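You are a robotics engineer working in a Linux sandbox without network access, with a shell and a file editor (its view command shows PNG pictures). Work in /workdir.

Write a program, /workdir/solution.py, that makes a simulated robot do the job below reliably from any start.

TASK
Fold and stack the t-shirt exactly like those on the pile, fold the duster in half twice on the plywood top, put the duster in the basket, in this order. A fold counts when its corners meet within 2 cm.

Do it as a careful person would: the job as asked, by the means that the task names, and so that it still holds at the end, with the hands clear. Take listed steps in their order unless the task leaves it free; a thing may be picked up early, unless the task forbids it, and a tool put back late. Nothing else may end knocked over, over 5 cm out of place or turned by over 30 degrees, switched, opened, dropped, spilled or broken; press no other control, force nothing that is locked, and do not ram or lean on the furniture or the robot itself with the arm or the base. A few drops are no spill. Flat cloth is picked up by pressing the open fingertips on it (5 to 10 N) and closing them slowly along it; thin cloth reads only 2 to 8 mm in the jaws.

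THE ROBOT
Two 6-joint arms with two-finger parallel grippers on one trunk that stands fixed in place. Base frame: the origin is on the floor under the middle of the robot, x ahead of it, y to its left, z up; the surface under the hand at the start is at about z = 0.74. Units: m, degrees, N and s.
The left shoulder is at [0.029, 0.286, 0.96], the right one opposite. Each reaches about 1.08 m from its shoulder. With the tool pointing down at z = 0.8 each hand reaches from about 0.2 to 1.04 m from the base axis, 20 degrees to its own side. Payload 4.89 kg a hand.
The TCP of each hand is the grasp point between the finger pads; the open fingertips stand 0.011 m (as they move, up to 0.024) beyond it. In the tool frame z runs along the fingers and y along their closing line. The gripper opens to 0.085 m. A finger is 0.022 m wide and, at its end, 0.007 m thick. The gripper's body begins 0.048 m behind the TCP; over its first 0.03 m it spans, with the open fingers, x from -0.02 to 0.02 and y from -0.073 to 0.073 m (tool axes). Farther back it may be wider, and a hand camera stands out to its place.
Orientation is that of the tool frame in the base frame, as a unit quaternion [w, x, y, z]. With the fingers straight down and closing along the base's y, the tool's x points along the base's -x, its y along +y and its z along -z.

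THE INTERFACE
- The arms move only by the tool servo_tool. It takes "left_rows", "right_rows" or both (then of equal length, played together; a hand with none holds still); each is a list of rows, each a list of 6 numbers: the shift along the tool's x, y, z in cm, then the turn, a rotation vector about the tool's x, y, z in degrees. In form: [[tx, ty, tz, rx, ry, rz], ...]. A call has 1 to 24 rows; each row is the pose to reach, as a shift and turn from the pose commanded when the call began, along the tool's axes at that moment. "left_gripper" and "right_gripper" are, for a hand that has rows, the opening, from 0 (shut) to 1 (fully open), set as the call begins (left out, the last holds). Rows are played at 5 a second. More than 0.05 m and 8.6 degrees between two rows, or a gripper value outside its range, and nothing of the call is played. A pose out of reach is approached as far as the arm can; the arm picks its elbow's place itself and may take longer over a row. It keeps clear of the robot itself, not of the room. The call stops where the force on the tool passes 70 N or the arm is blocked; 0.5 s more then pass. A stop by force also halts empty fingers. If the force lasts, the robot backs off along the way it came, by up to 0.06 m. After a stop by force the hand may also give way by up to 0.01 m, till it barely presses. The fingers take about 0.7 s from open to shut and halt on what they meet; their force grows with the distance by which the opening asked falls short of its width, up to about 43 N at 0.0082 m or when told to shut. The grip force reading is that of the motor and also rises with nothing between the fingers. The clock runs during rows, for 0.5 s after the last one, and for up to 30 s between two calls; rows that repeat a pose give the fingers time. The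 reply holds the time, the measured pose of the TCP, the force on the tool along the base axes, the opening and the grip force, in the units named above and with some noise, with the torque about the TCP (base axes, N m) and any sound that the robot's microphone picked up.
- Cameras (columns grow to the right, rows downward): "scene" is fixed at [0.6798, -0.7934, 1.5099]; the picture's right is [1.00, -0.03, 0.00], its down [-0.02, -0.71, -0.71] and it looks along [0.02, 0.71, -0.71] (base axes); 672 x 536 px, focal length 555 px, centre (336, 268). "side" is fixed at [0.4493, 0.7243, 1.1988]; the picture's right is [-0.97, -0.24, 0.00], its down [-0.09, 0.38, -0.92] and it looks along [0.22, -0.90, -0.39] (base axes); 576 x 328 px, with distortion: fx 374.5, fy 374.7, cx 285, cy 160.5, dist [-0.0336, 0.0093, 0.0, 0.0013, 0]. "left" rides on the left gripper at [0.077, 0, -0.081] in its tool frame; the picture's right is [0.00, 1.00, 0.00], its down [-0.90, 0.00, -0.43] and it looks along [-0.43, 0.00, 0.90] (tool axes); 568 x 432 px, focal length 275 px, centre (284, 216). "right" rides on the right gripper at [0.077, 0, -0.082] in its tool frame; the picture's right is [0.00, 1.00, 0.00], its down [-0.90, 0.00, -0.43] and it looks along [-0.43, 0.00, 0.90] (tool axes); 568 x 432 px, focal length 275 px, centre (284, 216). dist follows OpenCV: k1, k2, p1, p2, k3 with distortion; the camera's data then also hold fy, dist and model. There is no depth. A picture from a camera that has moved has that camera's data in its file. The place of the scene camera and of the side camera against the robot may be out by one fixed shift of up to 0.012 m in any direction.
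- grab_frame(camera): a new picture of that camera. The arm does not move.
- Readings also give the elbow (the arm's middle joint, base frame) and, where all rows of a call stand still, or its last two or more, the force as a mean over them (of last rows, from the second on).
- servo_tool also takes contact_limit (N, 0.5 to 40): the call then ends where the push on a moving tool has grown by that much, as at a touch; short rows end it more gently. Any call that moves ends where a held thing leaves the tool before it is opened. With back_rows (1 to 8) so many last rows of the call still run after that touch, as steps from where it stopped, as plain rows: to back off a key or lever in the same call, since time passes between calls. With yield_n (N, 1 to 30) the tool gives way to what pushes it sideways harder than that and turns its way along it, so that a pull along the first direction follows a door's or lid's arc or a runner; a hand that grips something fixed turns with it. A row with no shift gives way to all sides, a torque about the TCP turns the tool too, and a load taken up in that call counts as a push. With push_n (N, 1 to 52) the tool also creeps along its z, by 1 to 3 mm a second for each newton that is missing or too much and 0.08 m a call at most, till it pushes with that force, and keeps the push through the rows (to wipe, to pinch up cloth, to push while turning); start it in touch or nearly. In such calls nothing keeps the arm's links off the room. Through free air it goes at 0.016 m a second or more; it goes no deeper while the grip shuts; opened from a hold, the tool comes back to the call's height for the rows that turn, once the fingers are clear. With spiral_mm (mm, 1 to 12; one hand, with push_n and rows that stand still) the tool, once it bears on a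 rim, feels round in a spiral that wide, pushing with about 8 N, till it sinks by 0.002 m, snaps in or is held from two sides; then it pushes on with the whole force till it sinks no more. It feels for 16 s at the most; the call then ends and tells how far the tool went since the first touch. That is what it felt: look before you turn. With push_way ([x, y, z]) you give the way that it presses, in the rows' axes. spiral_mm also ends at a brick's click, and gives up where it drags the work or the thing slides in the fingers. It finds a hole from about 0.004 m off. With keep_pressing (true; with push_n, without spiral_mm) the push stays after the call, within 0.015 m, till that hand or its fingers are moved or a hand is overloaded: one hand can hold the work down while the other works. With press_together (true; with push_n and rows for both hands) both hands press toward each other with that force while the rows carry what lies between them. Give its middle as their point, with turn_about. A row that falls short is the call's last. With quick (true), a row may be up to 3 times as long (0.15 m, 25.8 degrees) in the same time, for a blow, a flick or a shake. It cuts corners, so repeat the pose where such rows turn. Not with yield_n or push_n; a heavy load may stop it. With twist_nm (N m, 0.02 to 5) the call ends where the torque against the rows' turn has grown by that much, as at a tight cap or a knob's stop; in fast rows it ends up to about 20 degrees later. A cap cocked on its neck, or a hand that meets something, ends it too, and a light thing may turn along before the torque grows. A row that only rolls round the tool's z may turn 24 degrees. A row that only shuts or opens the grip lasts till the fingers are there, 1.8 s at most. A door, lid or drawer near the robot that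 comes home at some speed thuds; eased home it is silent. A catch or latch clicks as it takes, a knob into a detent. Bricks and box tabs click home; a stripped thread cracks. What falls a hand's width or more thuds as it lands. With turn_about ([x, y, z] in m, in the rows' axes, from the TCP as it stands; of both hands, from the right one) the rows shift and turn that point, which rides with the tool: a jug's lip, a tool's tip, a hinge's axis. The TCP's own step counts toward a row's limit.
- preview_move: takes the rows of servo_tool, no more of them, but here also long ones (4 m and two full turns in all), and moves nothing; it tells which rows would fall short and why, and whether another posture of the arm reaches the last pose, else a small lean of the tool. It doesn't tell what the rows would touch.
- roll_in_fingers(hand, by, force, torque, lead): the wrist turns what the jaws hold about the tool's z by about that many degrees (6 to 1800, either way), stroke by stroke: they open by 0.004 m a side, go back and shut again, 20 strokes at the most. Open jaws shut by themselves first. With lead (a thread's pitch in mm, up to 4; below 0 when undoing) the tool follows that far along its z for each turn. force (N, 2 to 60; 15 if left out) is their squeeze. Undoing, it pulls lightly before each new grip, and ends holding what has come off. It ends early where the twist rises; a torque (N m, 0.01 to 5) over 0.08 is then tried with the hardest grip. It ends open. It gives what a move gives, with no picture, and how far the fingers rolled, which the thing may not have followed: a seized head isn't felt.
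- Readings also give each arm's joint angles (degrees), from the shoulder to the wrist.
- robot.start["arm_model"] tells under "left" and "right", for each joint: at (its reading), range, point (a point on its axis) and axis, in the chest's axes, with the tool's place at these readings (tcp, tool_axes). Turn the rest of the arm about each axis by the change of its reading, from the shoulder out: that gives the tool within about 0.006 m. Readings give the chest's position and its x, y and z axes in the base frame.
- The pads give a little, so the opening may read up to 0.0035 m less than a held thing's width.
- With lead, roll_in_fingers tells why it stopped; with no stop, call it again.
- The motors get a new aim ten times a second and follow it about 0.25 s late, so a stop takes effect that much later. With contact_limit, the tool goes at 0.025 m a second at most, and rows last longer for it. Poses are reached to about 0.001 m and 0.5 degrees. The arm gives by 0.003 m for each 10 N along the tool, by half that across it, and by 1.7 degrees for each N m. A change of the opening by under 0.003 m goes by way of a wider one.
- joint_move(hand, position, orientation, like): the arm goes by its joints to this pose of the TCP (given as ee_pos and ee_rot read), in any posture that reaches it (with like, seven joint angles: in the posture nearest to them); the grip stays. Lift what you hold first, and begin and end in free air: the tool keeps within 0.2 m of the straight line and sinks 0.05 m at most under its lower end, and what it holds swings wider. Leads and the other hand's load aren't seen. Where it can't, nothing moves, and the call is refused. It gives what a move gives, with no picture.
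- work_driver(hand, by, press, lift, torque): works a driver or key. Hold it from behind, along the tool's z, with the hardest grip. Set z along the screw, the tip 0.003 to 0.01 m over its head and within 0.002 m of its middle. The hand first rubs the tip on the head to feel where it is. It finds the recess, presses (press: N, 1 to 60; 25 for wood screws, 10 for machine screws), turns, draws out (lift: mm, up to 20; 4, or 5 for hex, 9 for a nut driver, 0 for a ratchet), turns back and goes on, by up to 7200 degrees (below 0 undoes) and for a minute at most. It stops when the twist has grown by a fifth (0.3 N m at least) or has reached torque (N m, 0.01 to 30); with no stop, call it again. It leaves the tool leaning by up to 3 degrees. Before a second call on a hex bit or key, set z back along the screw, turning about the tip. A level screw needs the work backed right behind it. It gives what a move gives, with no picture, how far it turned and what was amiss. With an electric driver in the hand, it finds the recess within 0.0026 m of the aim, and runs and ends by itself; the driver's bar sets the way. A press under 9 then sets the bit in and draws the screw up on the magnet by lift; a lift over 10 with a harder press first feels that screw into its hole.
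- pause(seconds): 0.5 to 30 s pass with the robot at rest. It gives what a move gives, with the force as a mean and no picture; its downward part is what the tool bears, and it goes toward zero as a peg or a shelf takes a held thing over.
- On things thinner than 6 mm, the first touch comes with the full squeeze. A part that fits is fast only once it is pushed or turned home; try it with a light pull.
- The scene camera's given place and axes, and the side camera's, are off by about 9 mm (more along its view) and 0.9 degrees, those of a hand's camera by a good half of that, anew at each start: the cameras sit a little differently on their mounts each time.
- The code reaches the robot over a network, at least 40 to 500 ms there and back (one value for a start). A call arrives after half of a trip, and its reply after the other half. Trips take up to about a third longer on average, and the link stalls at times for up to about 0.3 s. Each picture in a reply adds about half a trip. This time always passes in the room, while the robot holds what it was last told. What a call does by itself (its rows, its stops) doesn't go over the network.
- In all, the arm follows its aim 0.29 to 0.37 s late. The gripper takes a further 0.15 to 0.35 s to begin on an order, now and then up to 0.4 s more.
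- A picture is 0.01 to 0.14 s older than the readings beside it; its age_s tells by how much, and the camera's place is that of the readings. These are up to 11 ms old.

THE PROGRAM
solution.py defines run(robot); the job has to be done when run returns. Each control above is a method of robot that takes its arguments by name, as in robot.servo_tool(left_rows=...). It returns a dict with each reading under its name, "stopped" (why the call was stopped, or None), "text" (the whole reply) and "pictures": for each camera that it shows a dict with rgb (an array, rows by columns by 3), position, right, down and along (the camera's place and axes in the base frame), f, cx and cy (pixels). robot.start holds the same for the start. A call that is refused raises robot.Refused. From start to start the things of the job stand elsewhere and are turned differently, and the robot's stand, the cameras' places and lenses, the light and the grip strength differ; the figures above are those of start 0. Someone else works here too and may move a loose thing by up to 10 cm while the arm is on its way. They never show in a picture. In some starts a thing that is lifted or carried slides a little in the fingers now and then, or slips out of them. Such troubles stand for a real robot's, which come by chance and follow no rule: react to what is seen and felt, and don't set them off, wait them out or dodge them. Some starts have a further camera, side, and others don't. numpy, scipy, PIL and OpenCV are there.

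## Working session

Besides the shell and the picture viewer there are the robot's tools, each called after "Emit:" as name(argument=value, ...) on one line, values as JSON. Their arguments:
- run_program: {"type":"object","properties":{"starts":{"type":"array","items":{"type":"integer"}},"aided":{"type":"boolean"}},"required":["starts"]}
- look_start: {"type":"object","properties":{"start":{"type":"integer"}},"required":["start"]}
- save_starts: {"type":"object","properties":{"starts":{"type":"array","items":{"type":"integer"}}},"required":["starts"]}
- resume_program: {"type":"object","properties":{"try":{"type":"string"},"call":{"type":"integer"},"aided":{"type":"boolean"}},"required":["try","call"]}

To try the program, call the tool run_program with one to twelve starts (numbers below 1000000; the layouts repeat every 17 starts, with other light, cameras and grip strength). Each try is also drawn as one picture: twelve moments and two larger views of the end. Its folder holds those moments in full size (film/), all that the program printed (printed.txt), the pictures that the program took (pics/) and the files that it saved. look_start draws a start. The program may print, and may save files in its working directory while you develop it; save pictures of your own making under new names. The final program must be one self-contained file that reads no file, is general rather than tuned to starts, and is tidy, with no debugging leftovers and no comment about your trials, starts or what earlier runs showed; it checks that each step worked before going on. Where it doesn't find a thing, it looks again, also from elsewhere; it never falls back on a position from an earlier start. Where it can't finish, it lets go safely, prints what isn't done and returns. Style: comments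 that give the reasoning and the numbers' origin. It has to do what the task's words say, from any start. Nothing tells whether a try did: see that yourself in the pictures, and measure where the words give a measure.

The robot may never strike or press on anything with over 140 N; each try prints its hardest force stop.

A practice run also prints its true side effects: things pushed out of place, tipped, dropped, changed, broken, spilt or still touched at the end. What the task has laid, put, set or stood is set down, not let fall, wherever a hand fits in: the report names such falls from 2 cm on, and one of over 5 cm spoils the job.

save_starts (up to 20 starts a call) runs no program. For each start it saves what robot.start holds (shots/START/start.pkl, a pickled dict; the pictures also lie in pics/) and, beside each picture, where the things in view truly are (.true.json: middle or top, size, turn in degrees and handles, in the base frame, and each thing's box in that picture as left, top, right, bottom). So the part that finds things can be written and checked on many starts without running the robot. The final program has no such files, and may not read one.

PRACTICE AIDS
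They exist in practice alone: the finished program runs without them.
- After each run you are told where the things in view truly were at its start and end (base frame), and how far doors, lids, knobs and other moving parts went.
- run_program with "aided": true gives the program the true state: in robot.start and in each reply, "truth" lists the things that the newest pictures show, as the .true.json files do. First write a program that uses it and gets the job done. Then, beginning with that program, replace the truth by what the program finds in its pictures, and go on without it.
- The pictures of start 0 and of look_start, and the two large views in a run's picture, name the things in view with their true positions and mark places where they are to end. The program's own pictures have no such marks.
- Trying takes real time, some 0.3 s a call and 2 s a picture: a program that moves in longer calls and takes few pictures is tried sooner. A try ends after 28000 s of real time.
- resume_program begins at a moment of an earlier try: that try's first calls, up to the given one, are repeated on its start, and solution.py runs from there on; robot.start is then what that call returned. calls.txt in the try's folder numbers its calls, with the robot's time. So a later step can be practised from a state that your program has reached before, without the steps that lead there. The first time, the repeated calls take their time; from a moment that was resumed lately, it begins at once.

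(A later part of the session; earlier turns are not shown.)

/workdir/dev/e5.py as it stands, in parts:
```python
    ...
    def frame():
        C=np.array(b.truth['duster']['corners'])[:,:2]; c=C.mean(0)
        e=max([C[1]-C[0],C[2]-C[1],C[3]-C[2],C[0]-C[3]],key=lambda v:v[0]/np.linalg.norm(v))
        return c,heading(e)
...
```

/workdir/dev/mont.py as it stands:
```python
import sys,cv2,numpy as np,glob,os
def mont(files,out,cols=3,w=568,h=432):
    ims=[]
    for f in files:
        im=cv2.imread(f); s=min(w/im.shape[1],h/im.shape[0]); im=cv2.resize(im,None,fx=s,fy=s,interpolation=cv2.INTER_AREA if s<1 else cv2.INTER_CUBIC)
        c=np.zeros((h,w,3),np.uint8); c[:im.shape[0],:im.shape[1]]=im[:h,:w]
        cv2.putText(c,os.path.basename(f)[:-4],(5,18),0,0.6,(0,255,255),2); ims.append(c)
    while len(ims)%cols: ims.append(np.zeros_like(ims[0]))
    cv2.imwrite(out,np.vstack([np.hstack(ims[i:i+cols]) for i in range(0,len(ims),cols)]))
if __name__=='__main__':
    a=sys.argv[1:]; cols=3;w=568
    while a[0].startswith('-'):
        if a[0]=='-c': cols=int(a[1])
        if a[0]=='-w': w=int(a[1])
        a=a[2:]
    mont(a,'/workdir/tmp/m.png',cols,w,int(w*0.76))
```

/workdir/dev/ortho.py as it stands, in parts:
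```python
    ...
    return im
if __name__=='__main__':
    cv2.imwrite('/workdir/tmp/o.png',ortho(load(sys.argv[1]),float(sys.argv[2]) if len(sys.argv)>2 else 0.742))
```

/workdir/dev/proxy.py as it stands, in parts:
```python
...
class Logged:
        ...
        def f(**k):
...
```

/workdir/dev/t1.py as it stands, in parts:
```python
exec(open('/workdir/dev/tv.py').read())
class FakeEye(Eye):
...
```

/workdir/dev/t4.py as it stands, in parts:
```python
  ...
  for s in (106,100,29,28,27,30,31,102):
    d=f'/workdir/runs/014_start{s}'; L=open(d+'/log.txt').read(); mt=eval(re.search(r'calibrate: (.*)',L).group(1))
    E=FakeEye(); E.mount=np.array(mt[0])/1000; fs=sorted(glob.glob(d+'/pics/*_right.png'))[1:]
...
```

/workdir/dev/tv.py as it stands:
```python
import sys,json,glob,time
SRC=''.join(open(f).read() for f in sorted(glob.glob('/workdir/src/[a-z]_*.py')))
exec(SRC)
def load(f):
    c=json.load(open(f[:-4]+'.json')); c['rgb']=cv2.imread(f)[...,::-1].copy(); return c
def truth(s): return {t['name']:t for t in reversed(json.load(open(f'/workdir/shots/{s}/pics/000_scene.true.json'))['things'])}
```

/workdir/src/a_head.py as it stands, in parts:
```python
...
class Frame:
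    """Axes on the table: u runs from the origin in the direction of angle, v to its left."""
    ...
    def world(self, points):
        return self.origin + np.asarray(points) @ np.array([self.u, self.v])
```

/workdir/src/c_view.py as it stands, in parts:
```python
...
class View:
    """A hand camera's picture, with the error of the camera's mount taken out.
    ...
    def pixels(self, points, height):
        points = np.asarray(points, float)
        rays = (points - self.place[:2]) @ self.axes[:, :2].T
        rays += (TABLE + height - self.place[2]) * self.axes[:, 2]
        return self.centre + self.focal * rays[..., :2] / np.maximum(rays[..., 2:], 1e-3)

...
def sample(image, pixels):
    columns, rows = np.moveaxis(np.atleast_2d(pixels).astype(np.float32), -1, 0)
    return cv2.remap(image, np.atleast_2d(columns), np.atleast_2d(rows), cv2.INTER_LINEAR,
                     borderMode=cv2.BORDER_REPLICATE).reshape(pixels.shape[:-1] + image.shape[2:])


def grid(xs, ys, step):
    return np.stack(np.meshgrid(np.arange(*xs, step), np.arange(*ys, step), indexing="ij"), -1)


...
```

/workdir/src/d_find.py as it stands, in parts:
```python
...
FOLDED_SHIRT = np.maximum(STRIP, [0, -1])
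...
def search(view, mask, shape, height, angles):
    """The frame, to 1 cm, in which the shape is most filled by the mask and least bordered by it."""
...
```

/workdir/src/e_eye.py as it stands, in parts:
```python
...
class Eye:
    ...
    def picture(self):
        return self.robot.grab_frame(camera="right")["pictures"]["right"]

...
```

View /workdir/tmp/m.png

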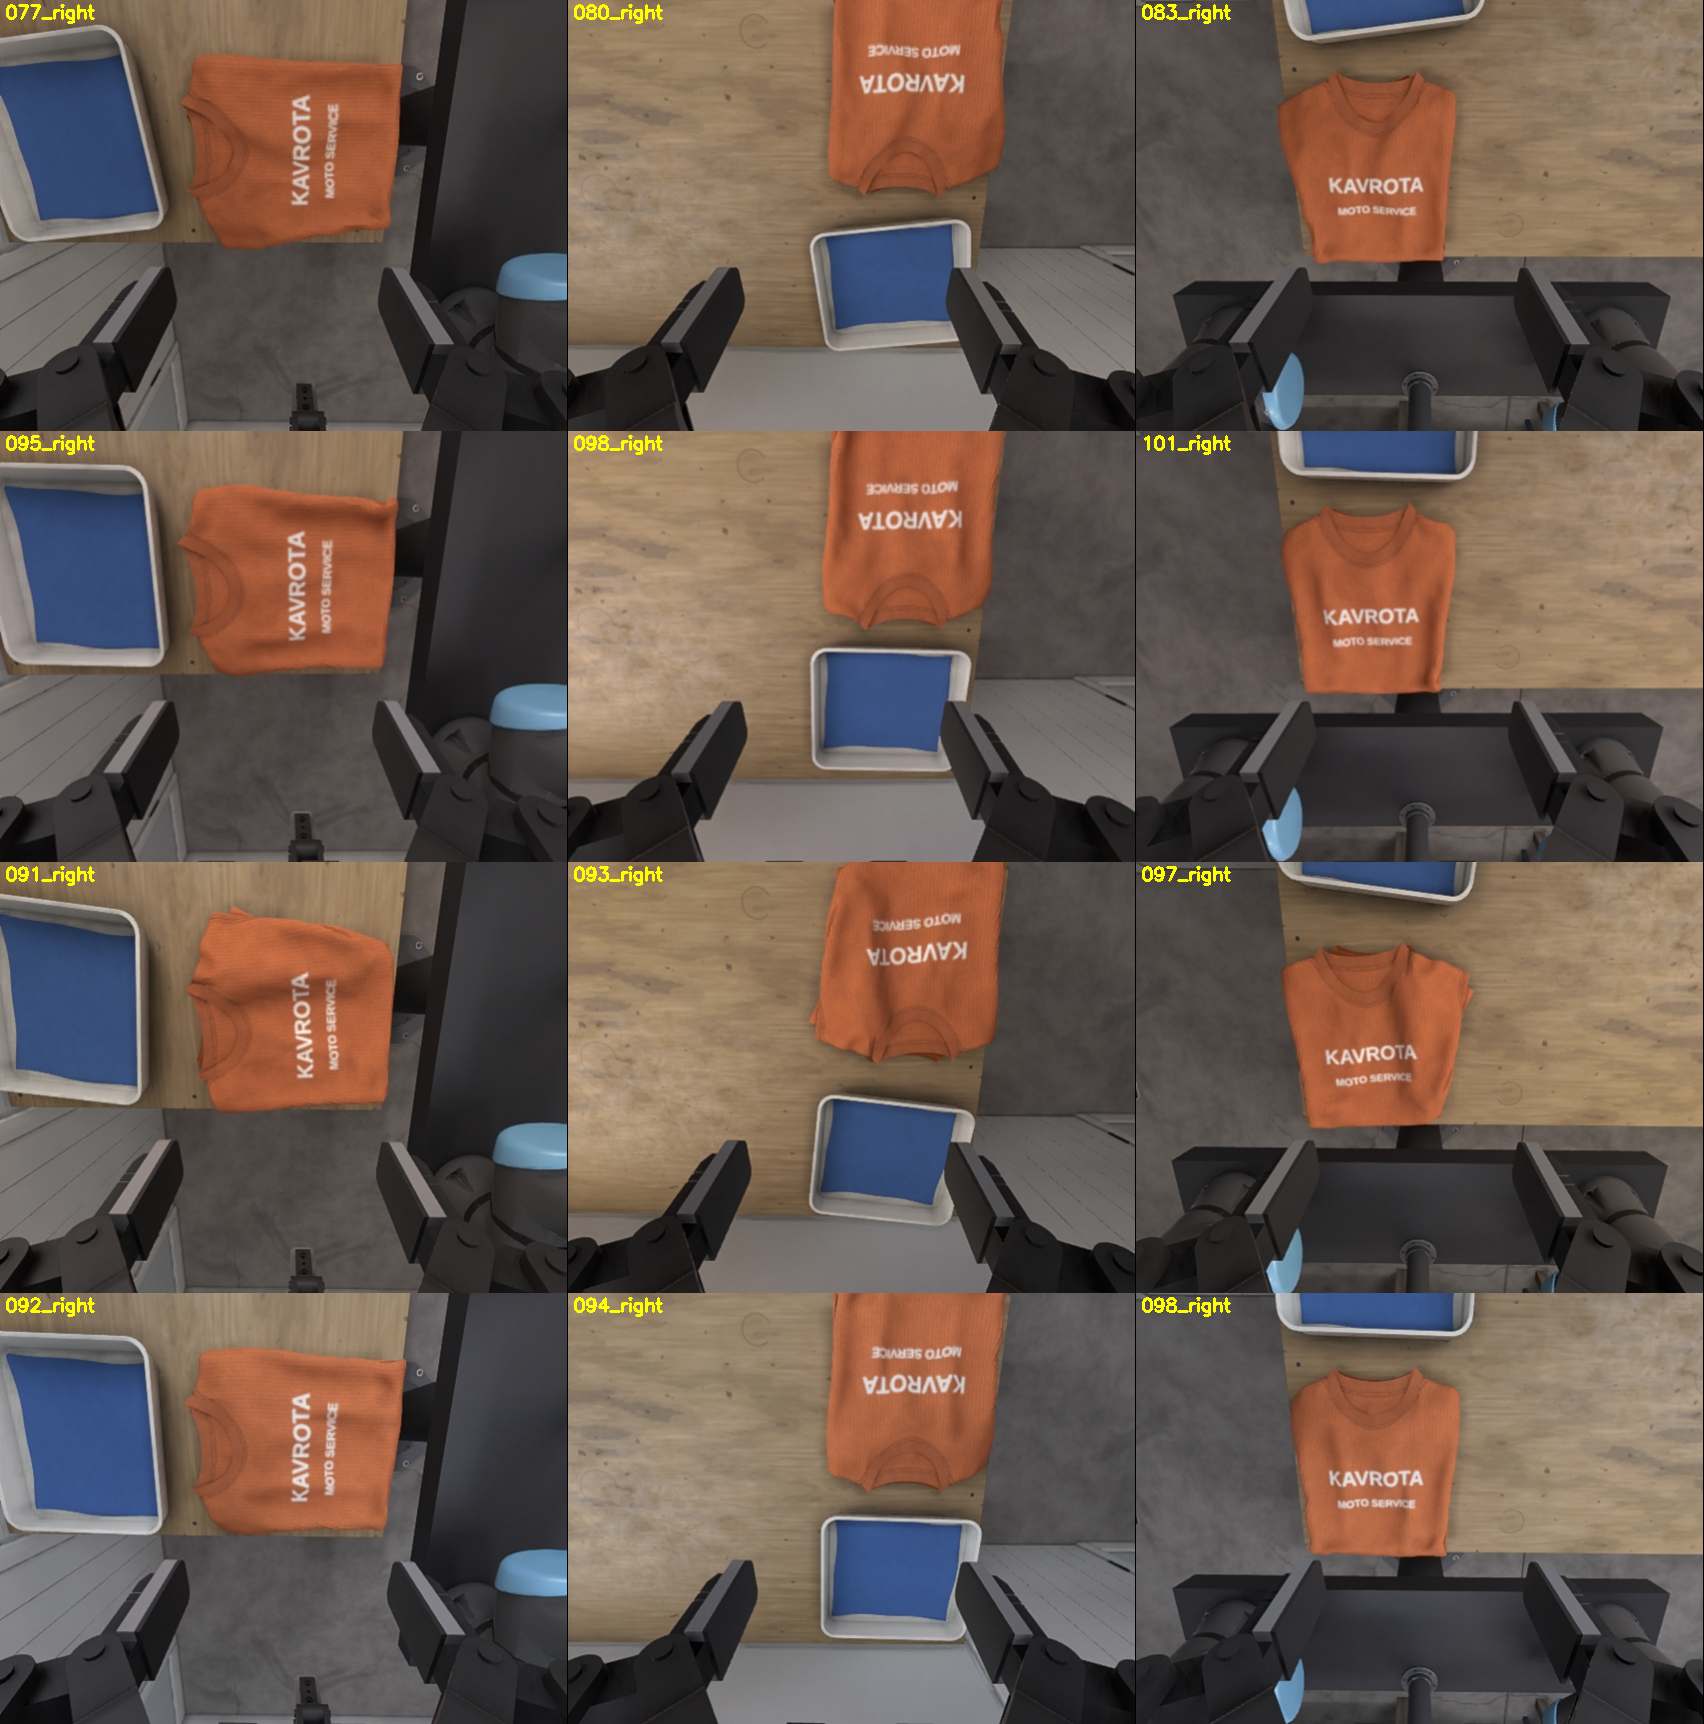

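```bash
cd /workdir && cat > dev/top.py <<'EOF'
"""top-down view of the pile: python3 dev/top.py run:start:pic ..."""
exec(open('/workdir/dev/tv.py').read())
import re
def mount_of(d):
    try: return np.array(eval(re.search(r'calibrate: (.*)',open(d+'/log.txt').read()).group(1))[0])/1000
    except Exception: return np.zeros(6)
def top(f,frame,shape,h,ur,vr,step=0.001):
    d=f.split('/pics')[0]; V=View(load(f),mount_of(d)); G=grid(ur,vr,step)[::-1,::-1]
    im=sample(V.picture['rgb'].astype('f4'),V.pixels(frame.world(G),h)).astype('u1')[...,::-1].copy()
    px=np.c_[(vr[1]-shape[:,1])/step,(ur[1]-shape[:,0])/step]-1; cv2.polylines(im,[np.round(px*16).astype('i4')],True,(0,255,0),1,cv2.LINE_AA,4)
    cv2.putText(im,d[-7:]+f[-14:-10],(5,15),0,0.5,(0,255,255),1); return im
if __name__=='__main__':
    out=[]
    for a in sys.argv[1:]:
        r,s,p=a.split(':'); out.append(top(f'/workdir/runs/{r}_start{s}/pics/{p}_right.png',Frame((0.25,0.09),0.8),FOLDED_SHIRT,0.055,(-0.04,0.42),(-0.21,0.21)))
    while len(out)%4: out.append(0*out[0])
    cv2.imwrite('/workdir/tmp/m.png',np.vstack([np.hstack(out[i:i+4]) for i in range(0,len(out),4)]))
EOF
python3 dev/top.py 015:44:077 015:45:095 015:46:091 015:48:092 015:44:083 015:45:101 015:46:097 015:48:098; grep -E 'stack/(go|let|pick_up/go)' runs/015_start44/log.txt | cut -c1-190
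```

```text
#45 [773s t=107.9] stack/pick_up/go | l [0.392, -0.149, 0.991] F[0.1, -1.1, 0.7] o0.0853 | r [0.588, -0.46, 1.05] F[-0.6, -0.4, -0.4] o0.0851
#46 [776s t=111.0] stack/pick_up/go | l [0.378, -0.435, 0.852] F[0.6, 0.6, 0.6] o0.0853 | r [0.555, -0.466, 0.851] F[0.3, -0.4, 0.3] o0.0851
#52 [1241s t=125.9] stack/pick_up/go | l [0.393, -0.323, 1.171] F[1.1, 0.6, -2.0] o0.0065 | r [0.581, -0.361, 1.172] F[-1.0, 0.2, -2.3] o0.0069
#53 [1382s t=130.4] step/stack/go | l [0.629, 0.186, 1.171] F[-0.2, -1.3, -0.9] o0.0041 | r [0.632, 0.0, 1.172] F[0.1, 1.4, -1.9] o0.0061
#54 [1573s t=134.9] step/stack/go | l [0.261, 0.18, 0.824] F[1.2, -0.9, 0.3] o0.0041 | r [0.265, -0.004, 0.825] F[1.1, 1.3, 0.6] o0.0067
#55 [1628s t=136.8] stack/let_go/go | l [0.261, 0.18, 0.824] F[0.6, 0.6, 0.2] o0.0357 | r [0.265, -0.005, 0.825] F[0.5, 0.2, 0.0] o0.0351
#56 [1660s t=138.4] stack/let_go/go | l [0.263, 0.179, 0.944] F[0.4, 0.0, 1.2] o0.0357 | r [0.265, -0.006, 0.945] F[-0.1, 0.1, -0.5] o0.0351
```

View /workdir/tmp/m.png

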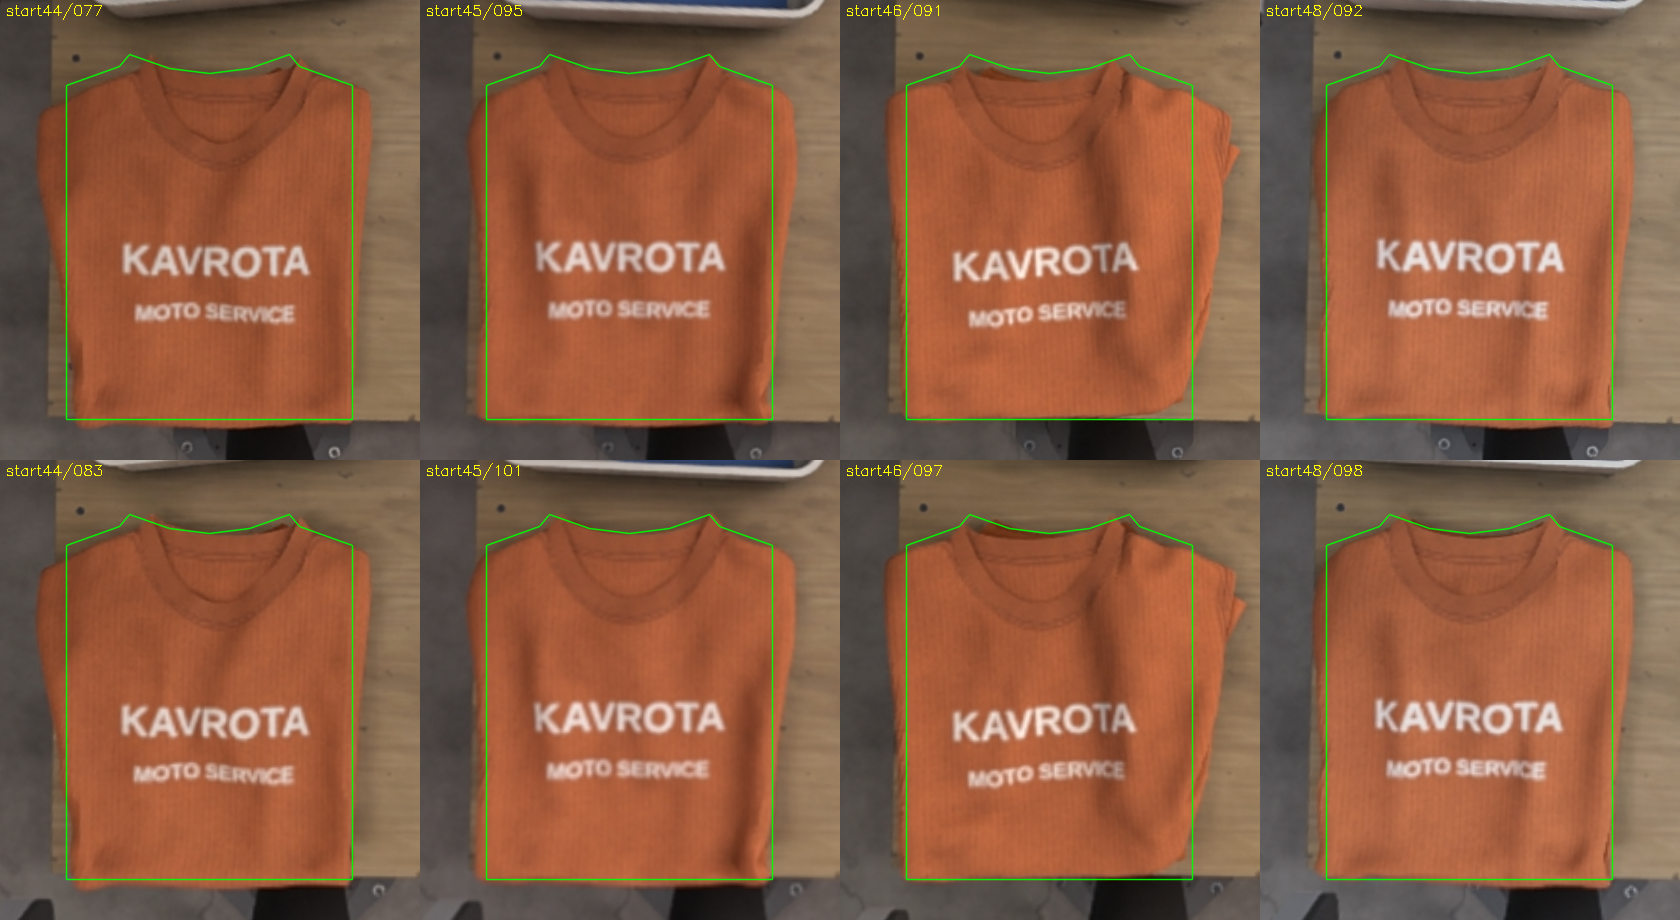

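```bash
cd /workdir && ls runs/015_start46/film; ls runs/011_start3/pics/*side.png runs/011_start6/pics/*side.png | tr '\n' ' '; python3 - <<'EOF'
import cv2,glob,numpy as np
out=[]
for s in (3,6):
    S=sorted(glob.glob(f'runs/011_start{s}/pics/*side.png'))[1:3]; C=sorted(glob.glob(f'runs/011_start{s}/pics/*scene.png'))[1:3]
    row=[cv2.resize(cv2.imread(f)[0:328,140:460],None,fx=1.5,fy=1.5,interpolation=cv2.INTER_CUBIC) for f in S]
    row+=[cv2.resize(cv2.imread(f)[60:388,130:450],None,fx=1.5,fy=1.5,interpolation=cv2.INTER_CUBIC) for f in C]
    out.append(np.hstack(row))
cv2.imwrite('tmp/m.png',np.vstack(out))
EOF
```

```text
00_0s.png
01_16s.png
02_48s.png
03_60s.png
04_71s.png
05_88s.png
06_99s.png
07_125s.png
08_142s.png
09_164s.png
10_198s.png
11_209s.png
runs/011_start3/pics/000_side.png runs/011_start3/pics/055_side.png runs/011_start3/pics/058_side.png runs/011_start3/pics/068_side.png runs/011_start3/pics/078_side.png runs/011_start3/pics/121_side.png runs/011_start3/pics/137_side.png runs/011_start3/pics/148_side.png runs/011_start6/pics/000_side.png runs/011_start6/pics/036_side.png runs/011_start6/pics/039_side.png runs/011_start6/pics/049_side.png runs/011_start6/pics/059_side.png runs/011_start6/pics/099_side.png runs/011_start6/pics/117_side.png runs/011_start6/pics/128_side.png 
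```

View /workdir/tmp/m.png

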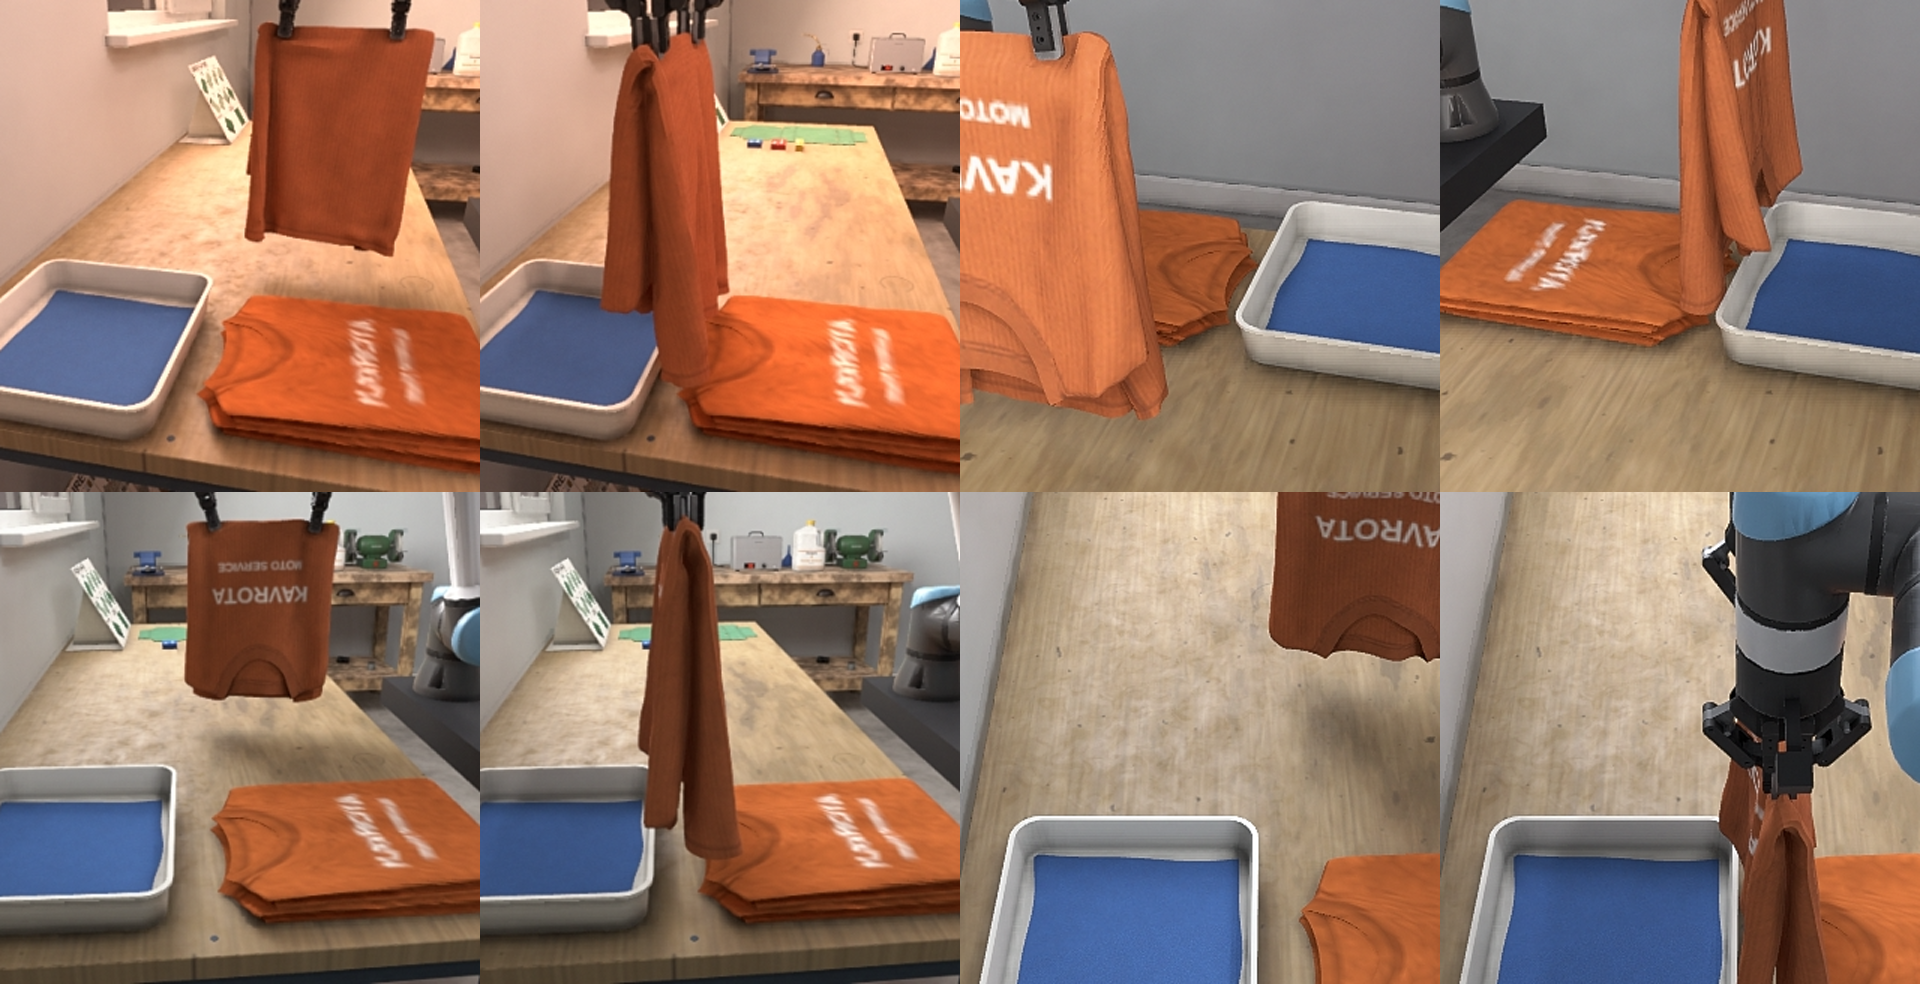

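```bash
cd /workdir && python3 - <<'EOF'
import sys; sys.argv=['x']; __name__='m'
exec(open('dev/top.py').read())
out=[]
for s,p in ((0,'057'),(1,'069'),(3,'066'),(6,'048')):
    out.append(top(sorted(glob.glob(f'/workdir/runs/011_start{s}/pics/*_left.png'))[1],Frame((0.25,0.09),0.8),FOLDED_SHIRT,0.055,(-0.04,0.42),(-0.21,0.21)))
row=[]
for s in (0,1,3,6):
    im=cv2.imread(sorted(glob.glob(f'/workdir/runs/011_start{s}/pics/*_side.png'))[3]); row.append(cv2.resize(im[150:328,230:510],(420,267),interpolation=cv2.INTER_CUBIC))
cv2.imwrite('tmp/m.png',np.vstack([np.hstack(out),np.hstack(row)]))
EOF
grep -h 'truth orange' runs/011_start*/log.txt | cut -c1-170
```

```text
   truth orange t-shirt [0.524, -0.419, 0.744] [[0.335, -0.778, 0.747], [0.714, -0.789, 0.742], [0.854, -0.254, 0.742], [0.353, -0.117, 0.75]] 0.761
   truth orange t-shirt [0.478, -0.419, 0.746] [[0.331, -0.775, 0.754], [0.596, -0.787, 0.767], [0.622, -0.123, 0.758], [0.357, -0.118, 0.75]] 0.767
   truth orange t-shirt [0.407, 0.092, 0.789] [[0.248, 0.223, 0.8], [0.264, -0.054, 0.794], [0.587, -0.056, 0.781], [0.574, 0.251, 0.765]] 0.818
   truth orange t-shirt [0.515, -0.484, 0.744] [[0.348, -0.117, 0.754], [0.324, -0.774, 0.748], [0.833, -0.662, 0.742], [0.723, -0.123, 0.743]] 0.762
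   truth orange t-shirt [0.474, -0.485, 0.746] [[0.331, -0.775, 0.741], [0.596, -0.787, 0.745], [0.628, -0.125, 0.753], [0.349, -0.122, 0.745]] 0.762
   truth orange t-shirt [0.473, -0.338, 0.751] [[0.335, -0.63, 0.741], [0.6, -0.635, 0.745], [0.624, -0.005, 0.79], [0.35, -0.001, 0.783]] 0.804
   truth orange t-shirt [0.415, 0.096, 0.79] [[0.258, -0.038, 0.8], [0.576, -0.065, 0.792], [0.607, 0.235, 0.765], [0.264, 0.227, 0.794]] 0.82
   truth orange t-shirt [0.516, -0.482, 0.744] [[0.346, -0.116, 0.756], [0.329, -0.779, 0.756], [0.836, -0.657, 0.742], [0.717, -0.117, 0.742]] 0.762
   truth orange t-shirt [0.472, -0.481, 0.746] [[0.326, -0.777, 0.751], [0.597, -0.785, 0.752], [0.62, -0.12, 0.749], [0.348, -0.117, 0.756]] 0.762
   truth orange t-shirt [0.469, -0.334, 0.751] [[0.321, -0.628, 0.752], [0.591, -0.637, 0.752], [0.619, -0.005, 0.776], [0.346, 0.01, 0.792]] 0.806
   truth orange t-shirt [0.416, 0.092, 0.79] [[0.258, 0.217, 0.805], [0.265, -0.051, 0.805], [0.609, -0.042, 0.772], [0.591, 0.268, 0.758]] 0.817
   truth orange t-shirt [0.52, -0.426, 0.744] [[0.283, -0.755, 0.746], [0.658, -0.818, 0.742], [0.87, -0.308, 0.742], [0.393, -0.107, 0.76]] 0.764
   truth orange t-shirt [0.483, -0.415, 0.746] [[0.294, -0.754, 0.753], [0.55, -0.792, 0.76], [0.661, -0.14, 0.758], [0.389, -0.109, 0.744]] 0.764
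   truth orange t-shirt [0.414, 0.085, 0.79] [[0.258, 0.216, 0.804], [0.26, -0.046, 0.791], [0.582, -0.063, 0.78], [0.585, 0.24, 0.786]] 0.82
```

View /workdir/tmp/m.png

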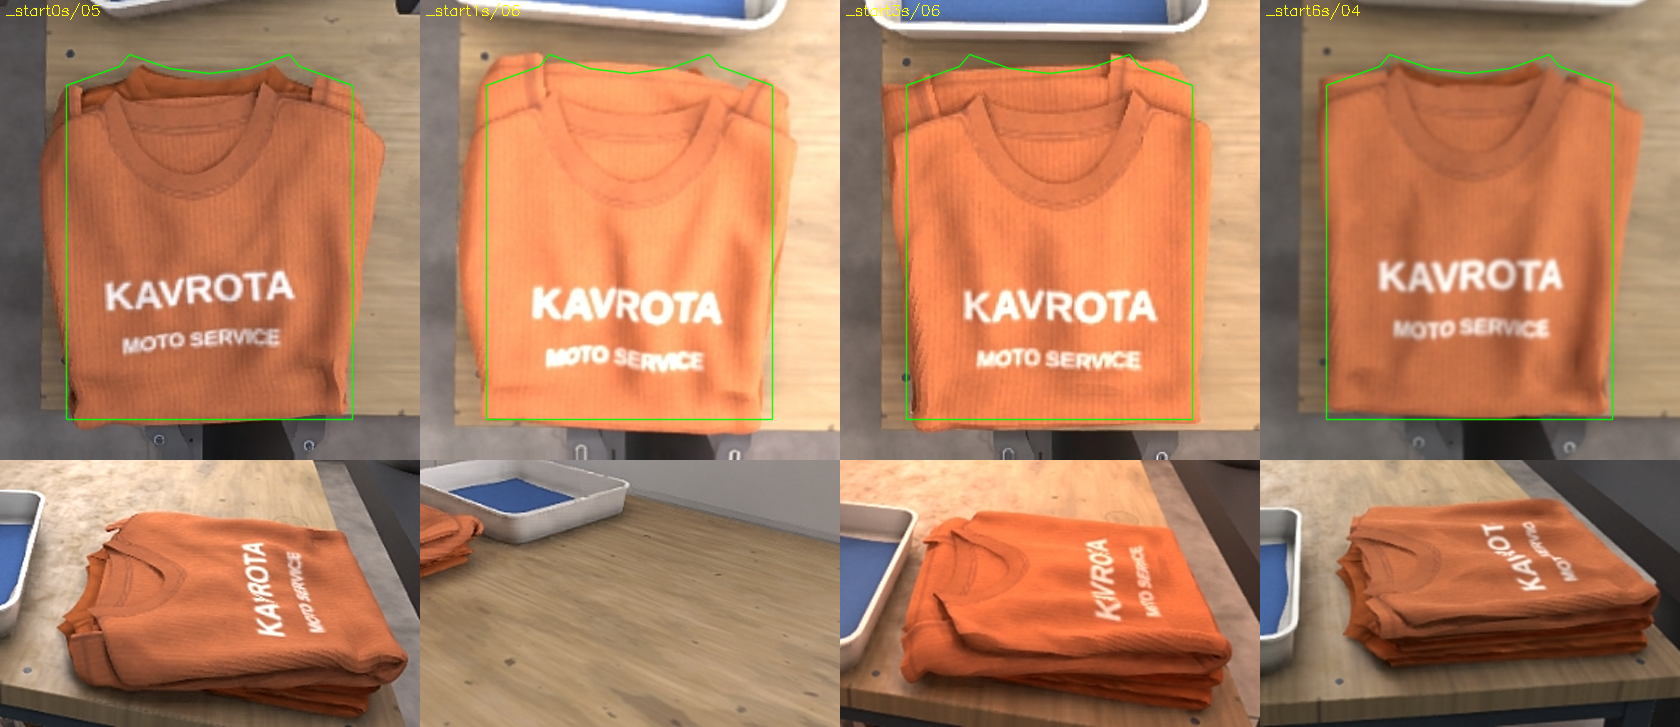

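```bash
cd /workdir && grep -E 'stack/(go|let|pick_up/go)|draw_nearer/(let|pick_up/go)' runs/015_start46/log.txt | cut -c1-170; ls runs/015_start46/pics/*right.png | sed 's/.*pics.//' | tr '\n' ' '; F=$(ls runs/015_start46/pics/*_right.png | tail -10 | head -4); python3 dev/mont.py -c 3 -w 568 $F runs/015_start46/film/09_164s.png runs/015_start45/film/09*.png
```

```text
#45 [872s t=112.4] draw_nearer/pick_up/go | l [0.381, -0.146, 0.853] F[-0.5, -0.1, 0.4] o0.0845 | r [0.597, -0.158, 0.852] F[0.1, -0.4, -1.2] o0.0853
#51 [1223s t=126.3] draw_nearer/pick_up/go | l [0.382, -0.096, 0.819] F[0.4, 0.2, 0.5] o0.0024 | r [0.604, -0.11, 0.818] F[-0.2, -0.8, 0.2] o0.0039
#52 [1257s t=128.3] draw_nearer/let_go/go | l [0.382, -0.097, 0.819] F[-0.2, 0.1, 0.5] o0.0402 | r [0.603, -0.11, 0.818] F[-0.5, -1.0, 0.9] o0.04
#53 [1259s t=130.0] draw_nearer/let_go/go | l [0.382, -0.096, 0.939] F[-0.8, 0.1, 0.2] o0.0402 | r [0.604, -0.109, 0.936] F[0.0, 0.2, 0.3] o0.04
#56 [1270s t=139.6] stack/pick_up/go | l [0.386, -0.376, 0.853] F[0.2, 0.8, 0.0] o0.085 | r [0.562, -0.389, 0.853] F[-0.8, 0.3, -0.8] o0.085
#62 [1722s t=154.9] stack/pick_up/go | l [0.39, -0.266, 1.171] F[1.9, -0.4, -1.1] o0.0074 | r [0.575, -0.28, 1.17] F[-1.1, 0.2, -0.3] o0.0041
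#63 [1832s t=158.9] step/stack/go | l [0.631, 0.182, 1.172] F[0.4, -0.5, -0.5] o0.0061 | r [0.633, -0.001, 1.173] F[0.1, 1.3, -0.4] o0.0036
#64 [1939s t=163.5] step/stack/go | l [0.263, 0.178, 0.822] F[1.1, -1.3, 0.3] o0.0062 | r [0.266, -0.006, 0.824] F[0.3, 1.6, 0.4] o0.0036
#65 [1975s t=165.5] stack/let_go/go | l [0.263, 0.178, 0.822] F[-1.2, 0.3, -0.2] o0.0355 | r [0.267, -0.006, 0.824] F[1.0, 0.1, 0.5] o0.035
#66 [2000s t=167.3] stack/let_go/go | l [0.264, 0.178, 0.942] F[-0.6, -0.3, -0.9] o0.0355 | r [0.266, -0.005, 0.944] F[0.3, 0.2, 0.4] o0.035
000_right.png 002_right.png 005_right.png 007_right.png 010_right.png 012_right.png 015_right.png 018_right.png 020_right.png 023_right.png 037_right.png 039_right.png 054_right.png 056_right.png 059_right.png 061_right.png 073_right.png 075_right.png 091_right.png 093_right.png 097_right.png 100_right.png 103_right.png 106_right.png 
```

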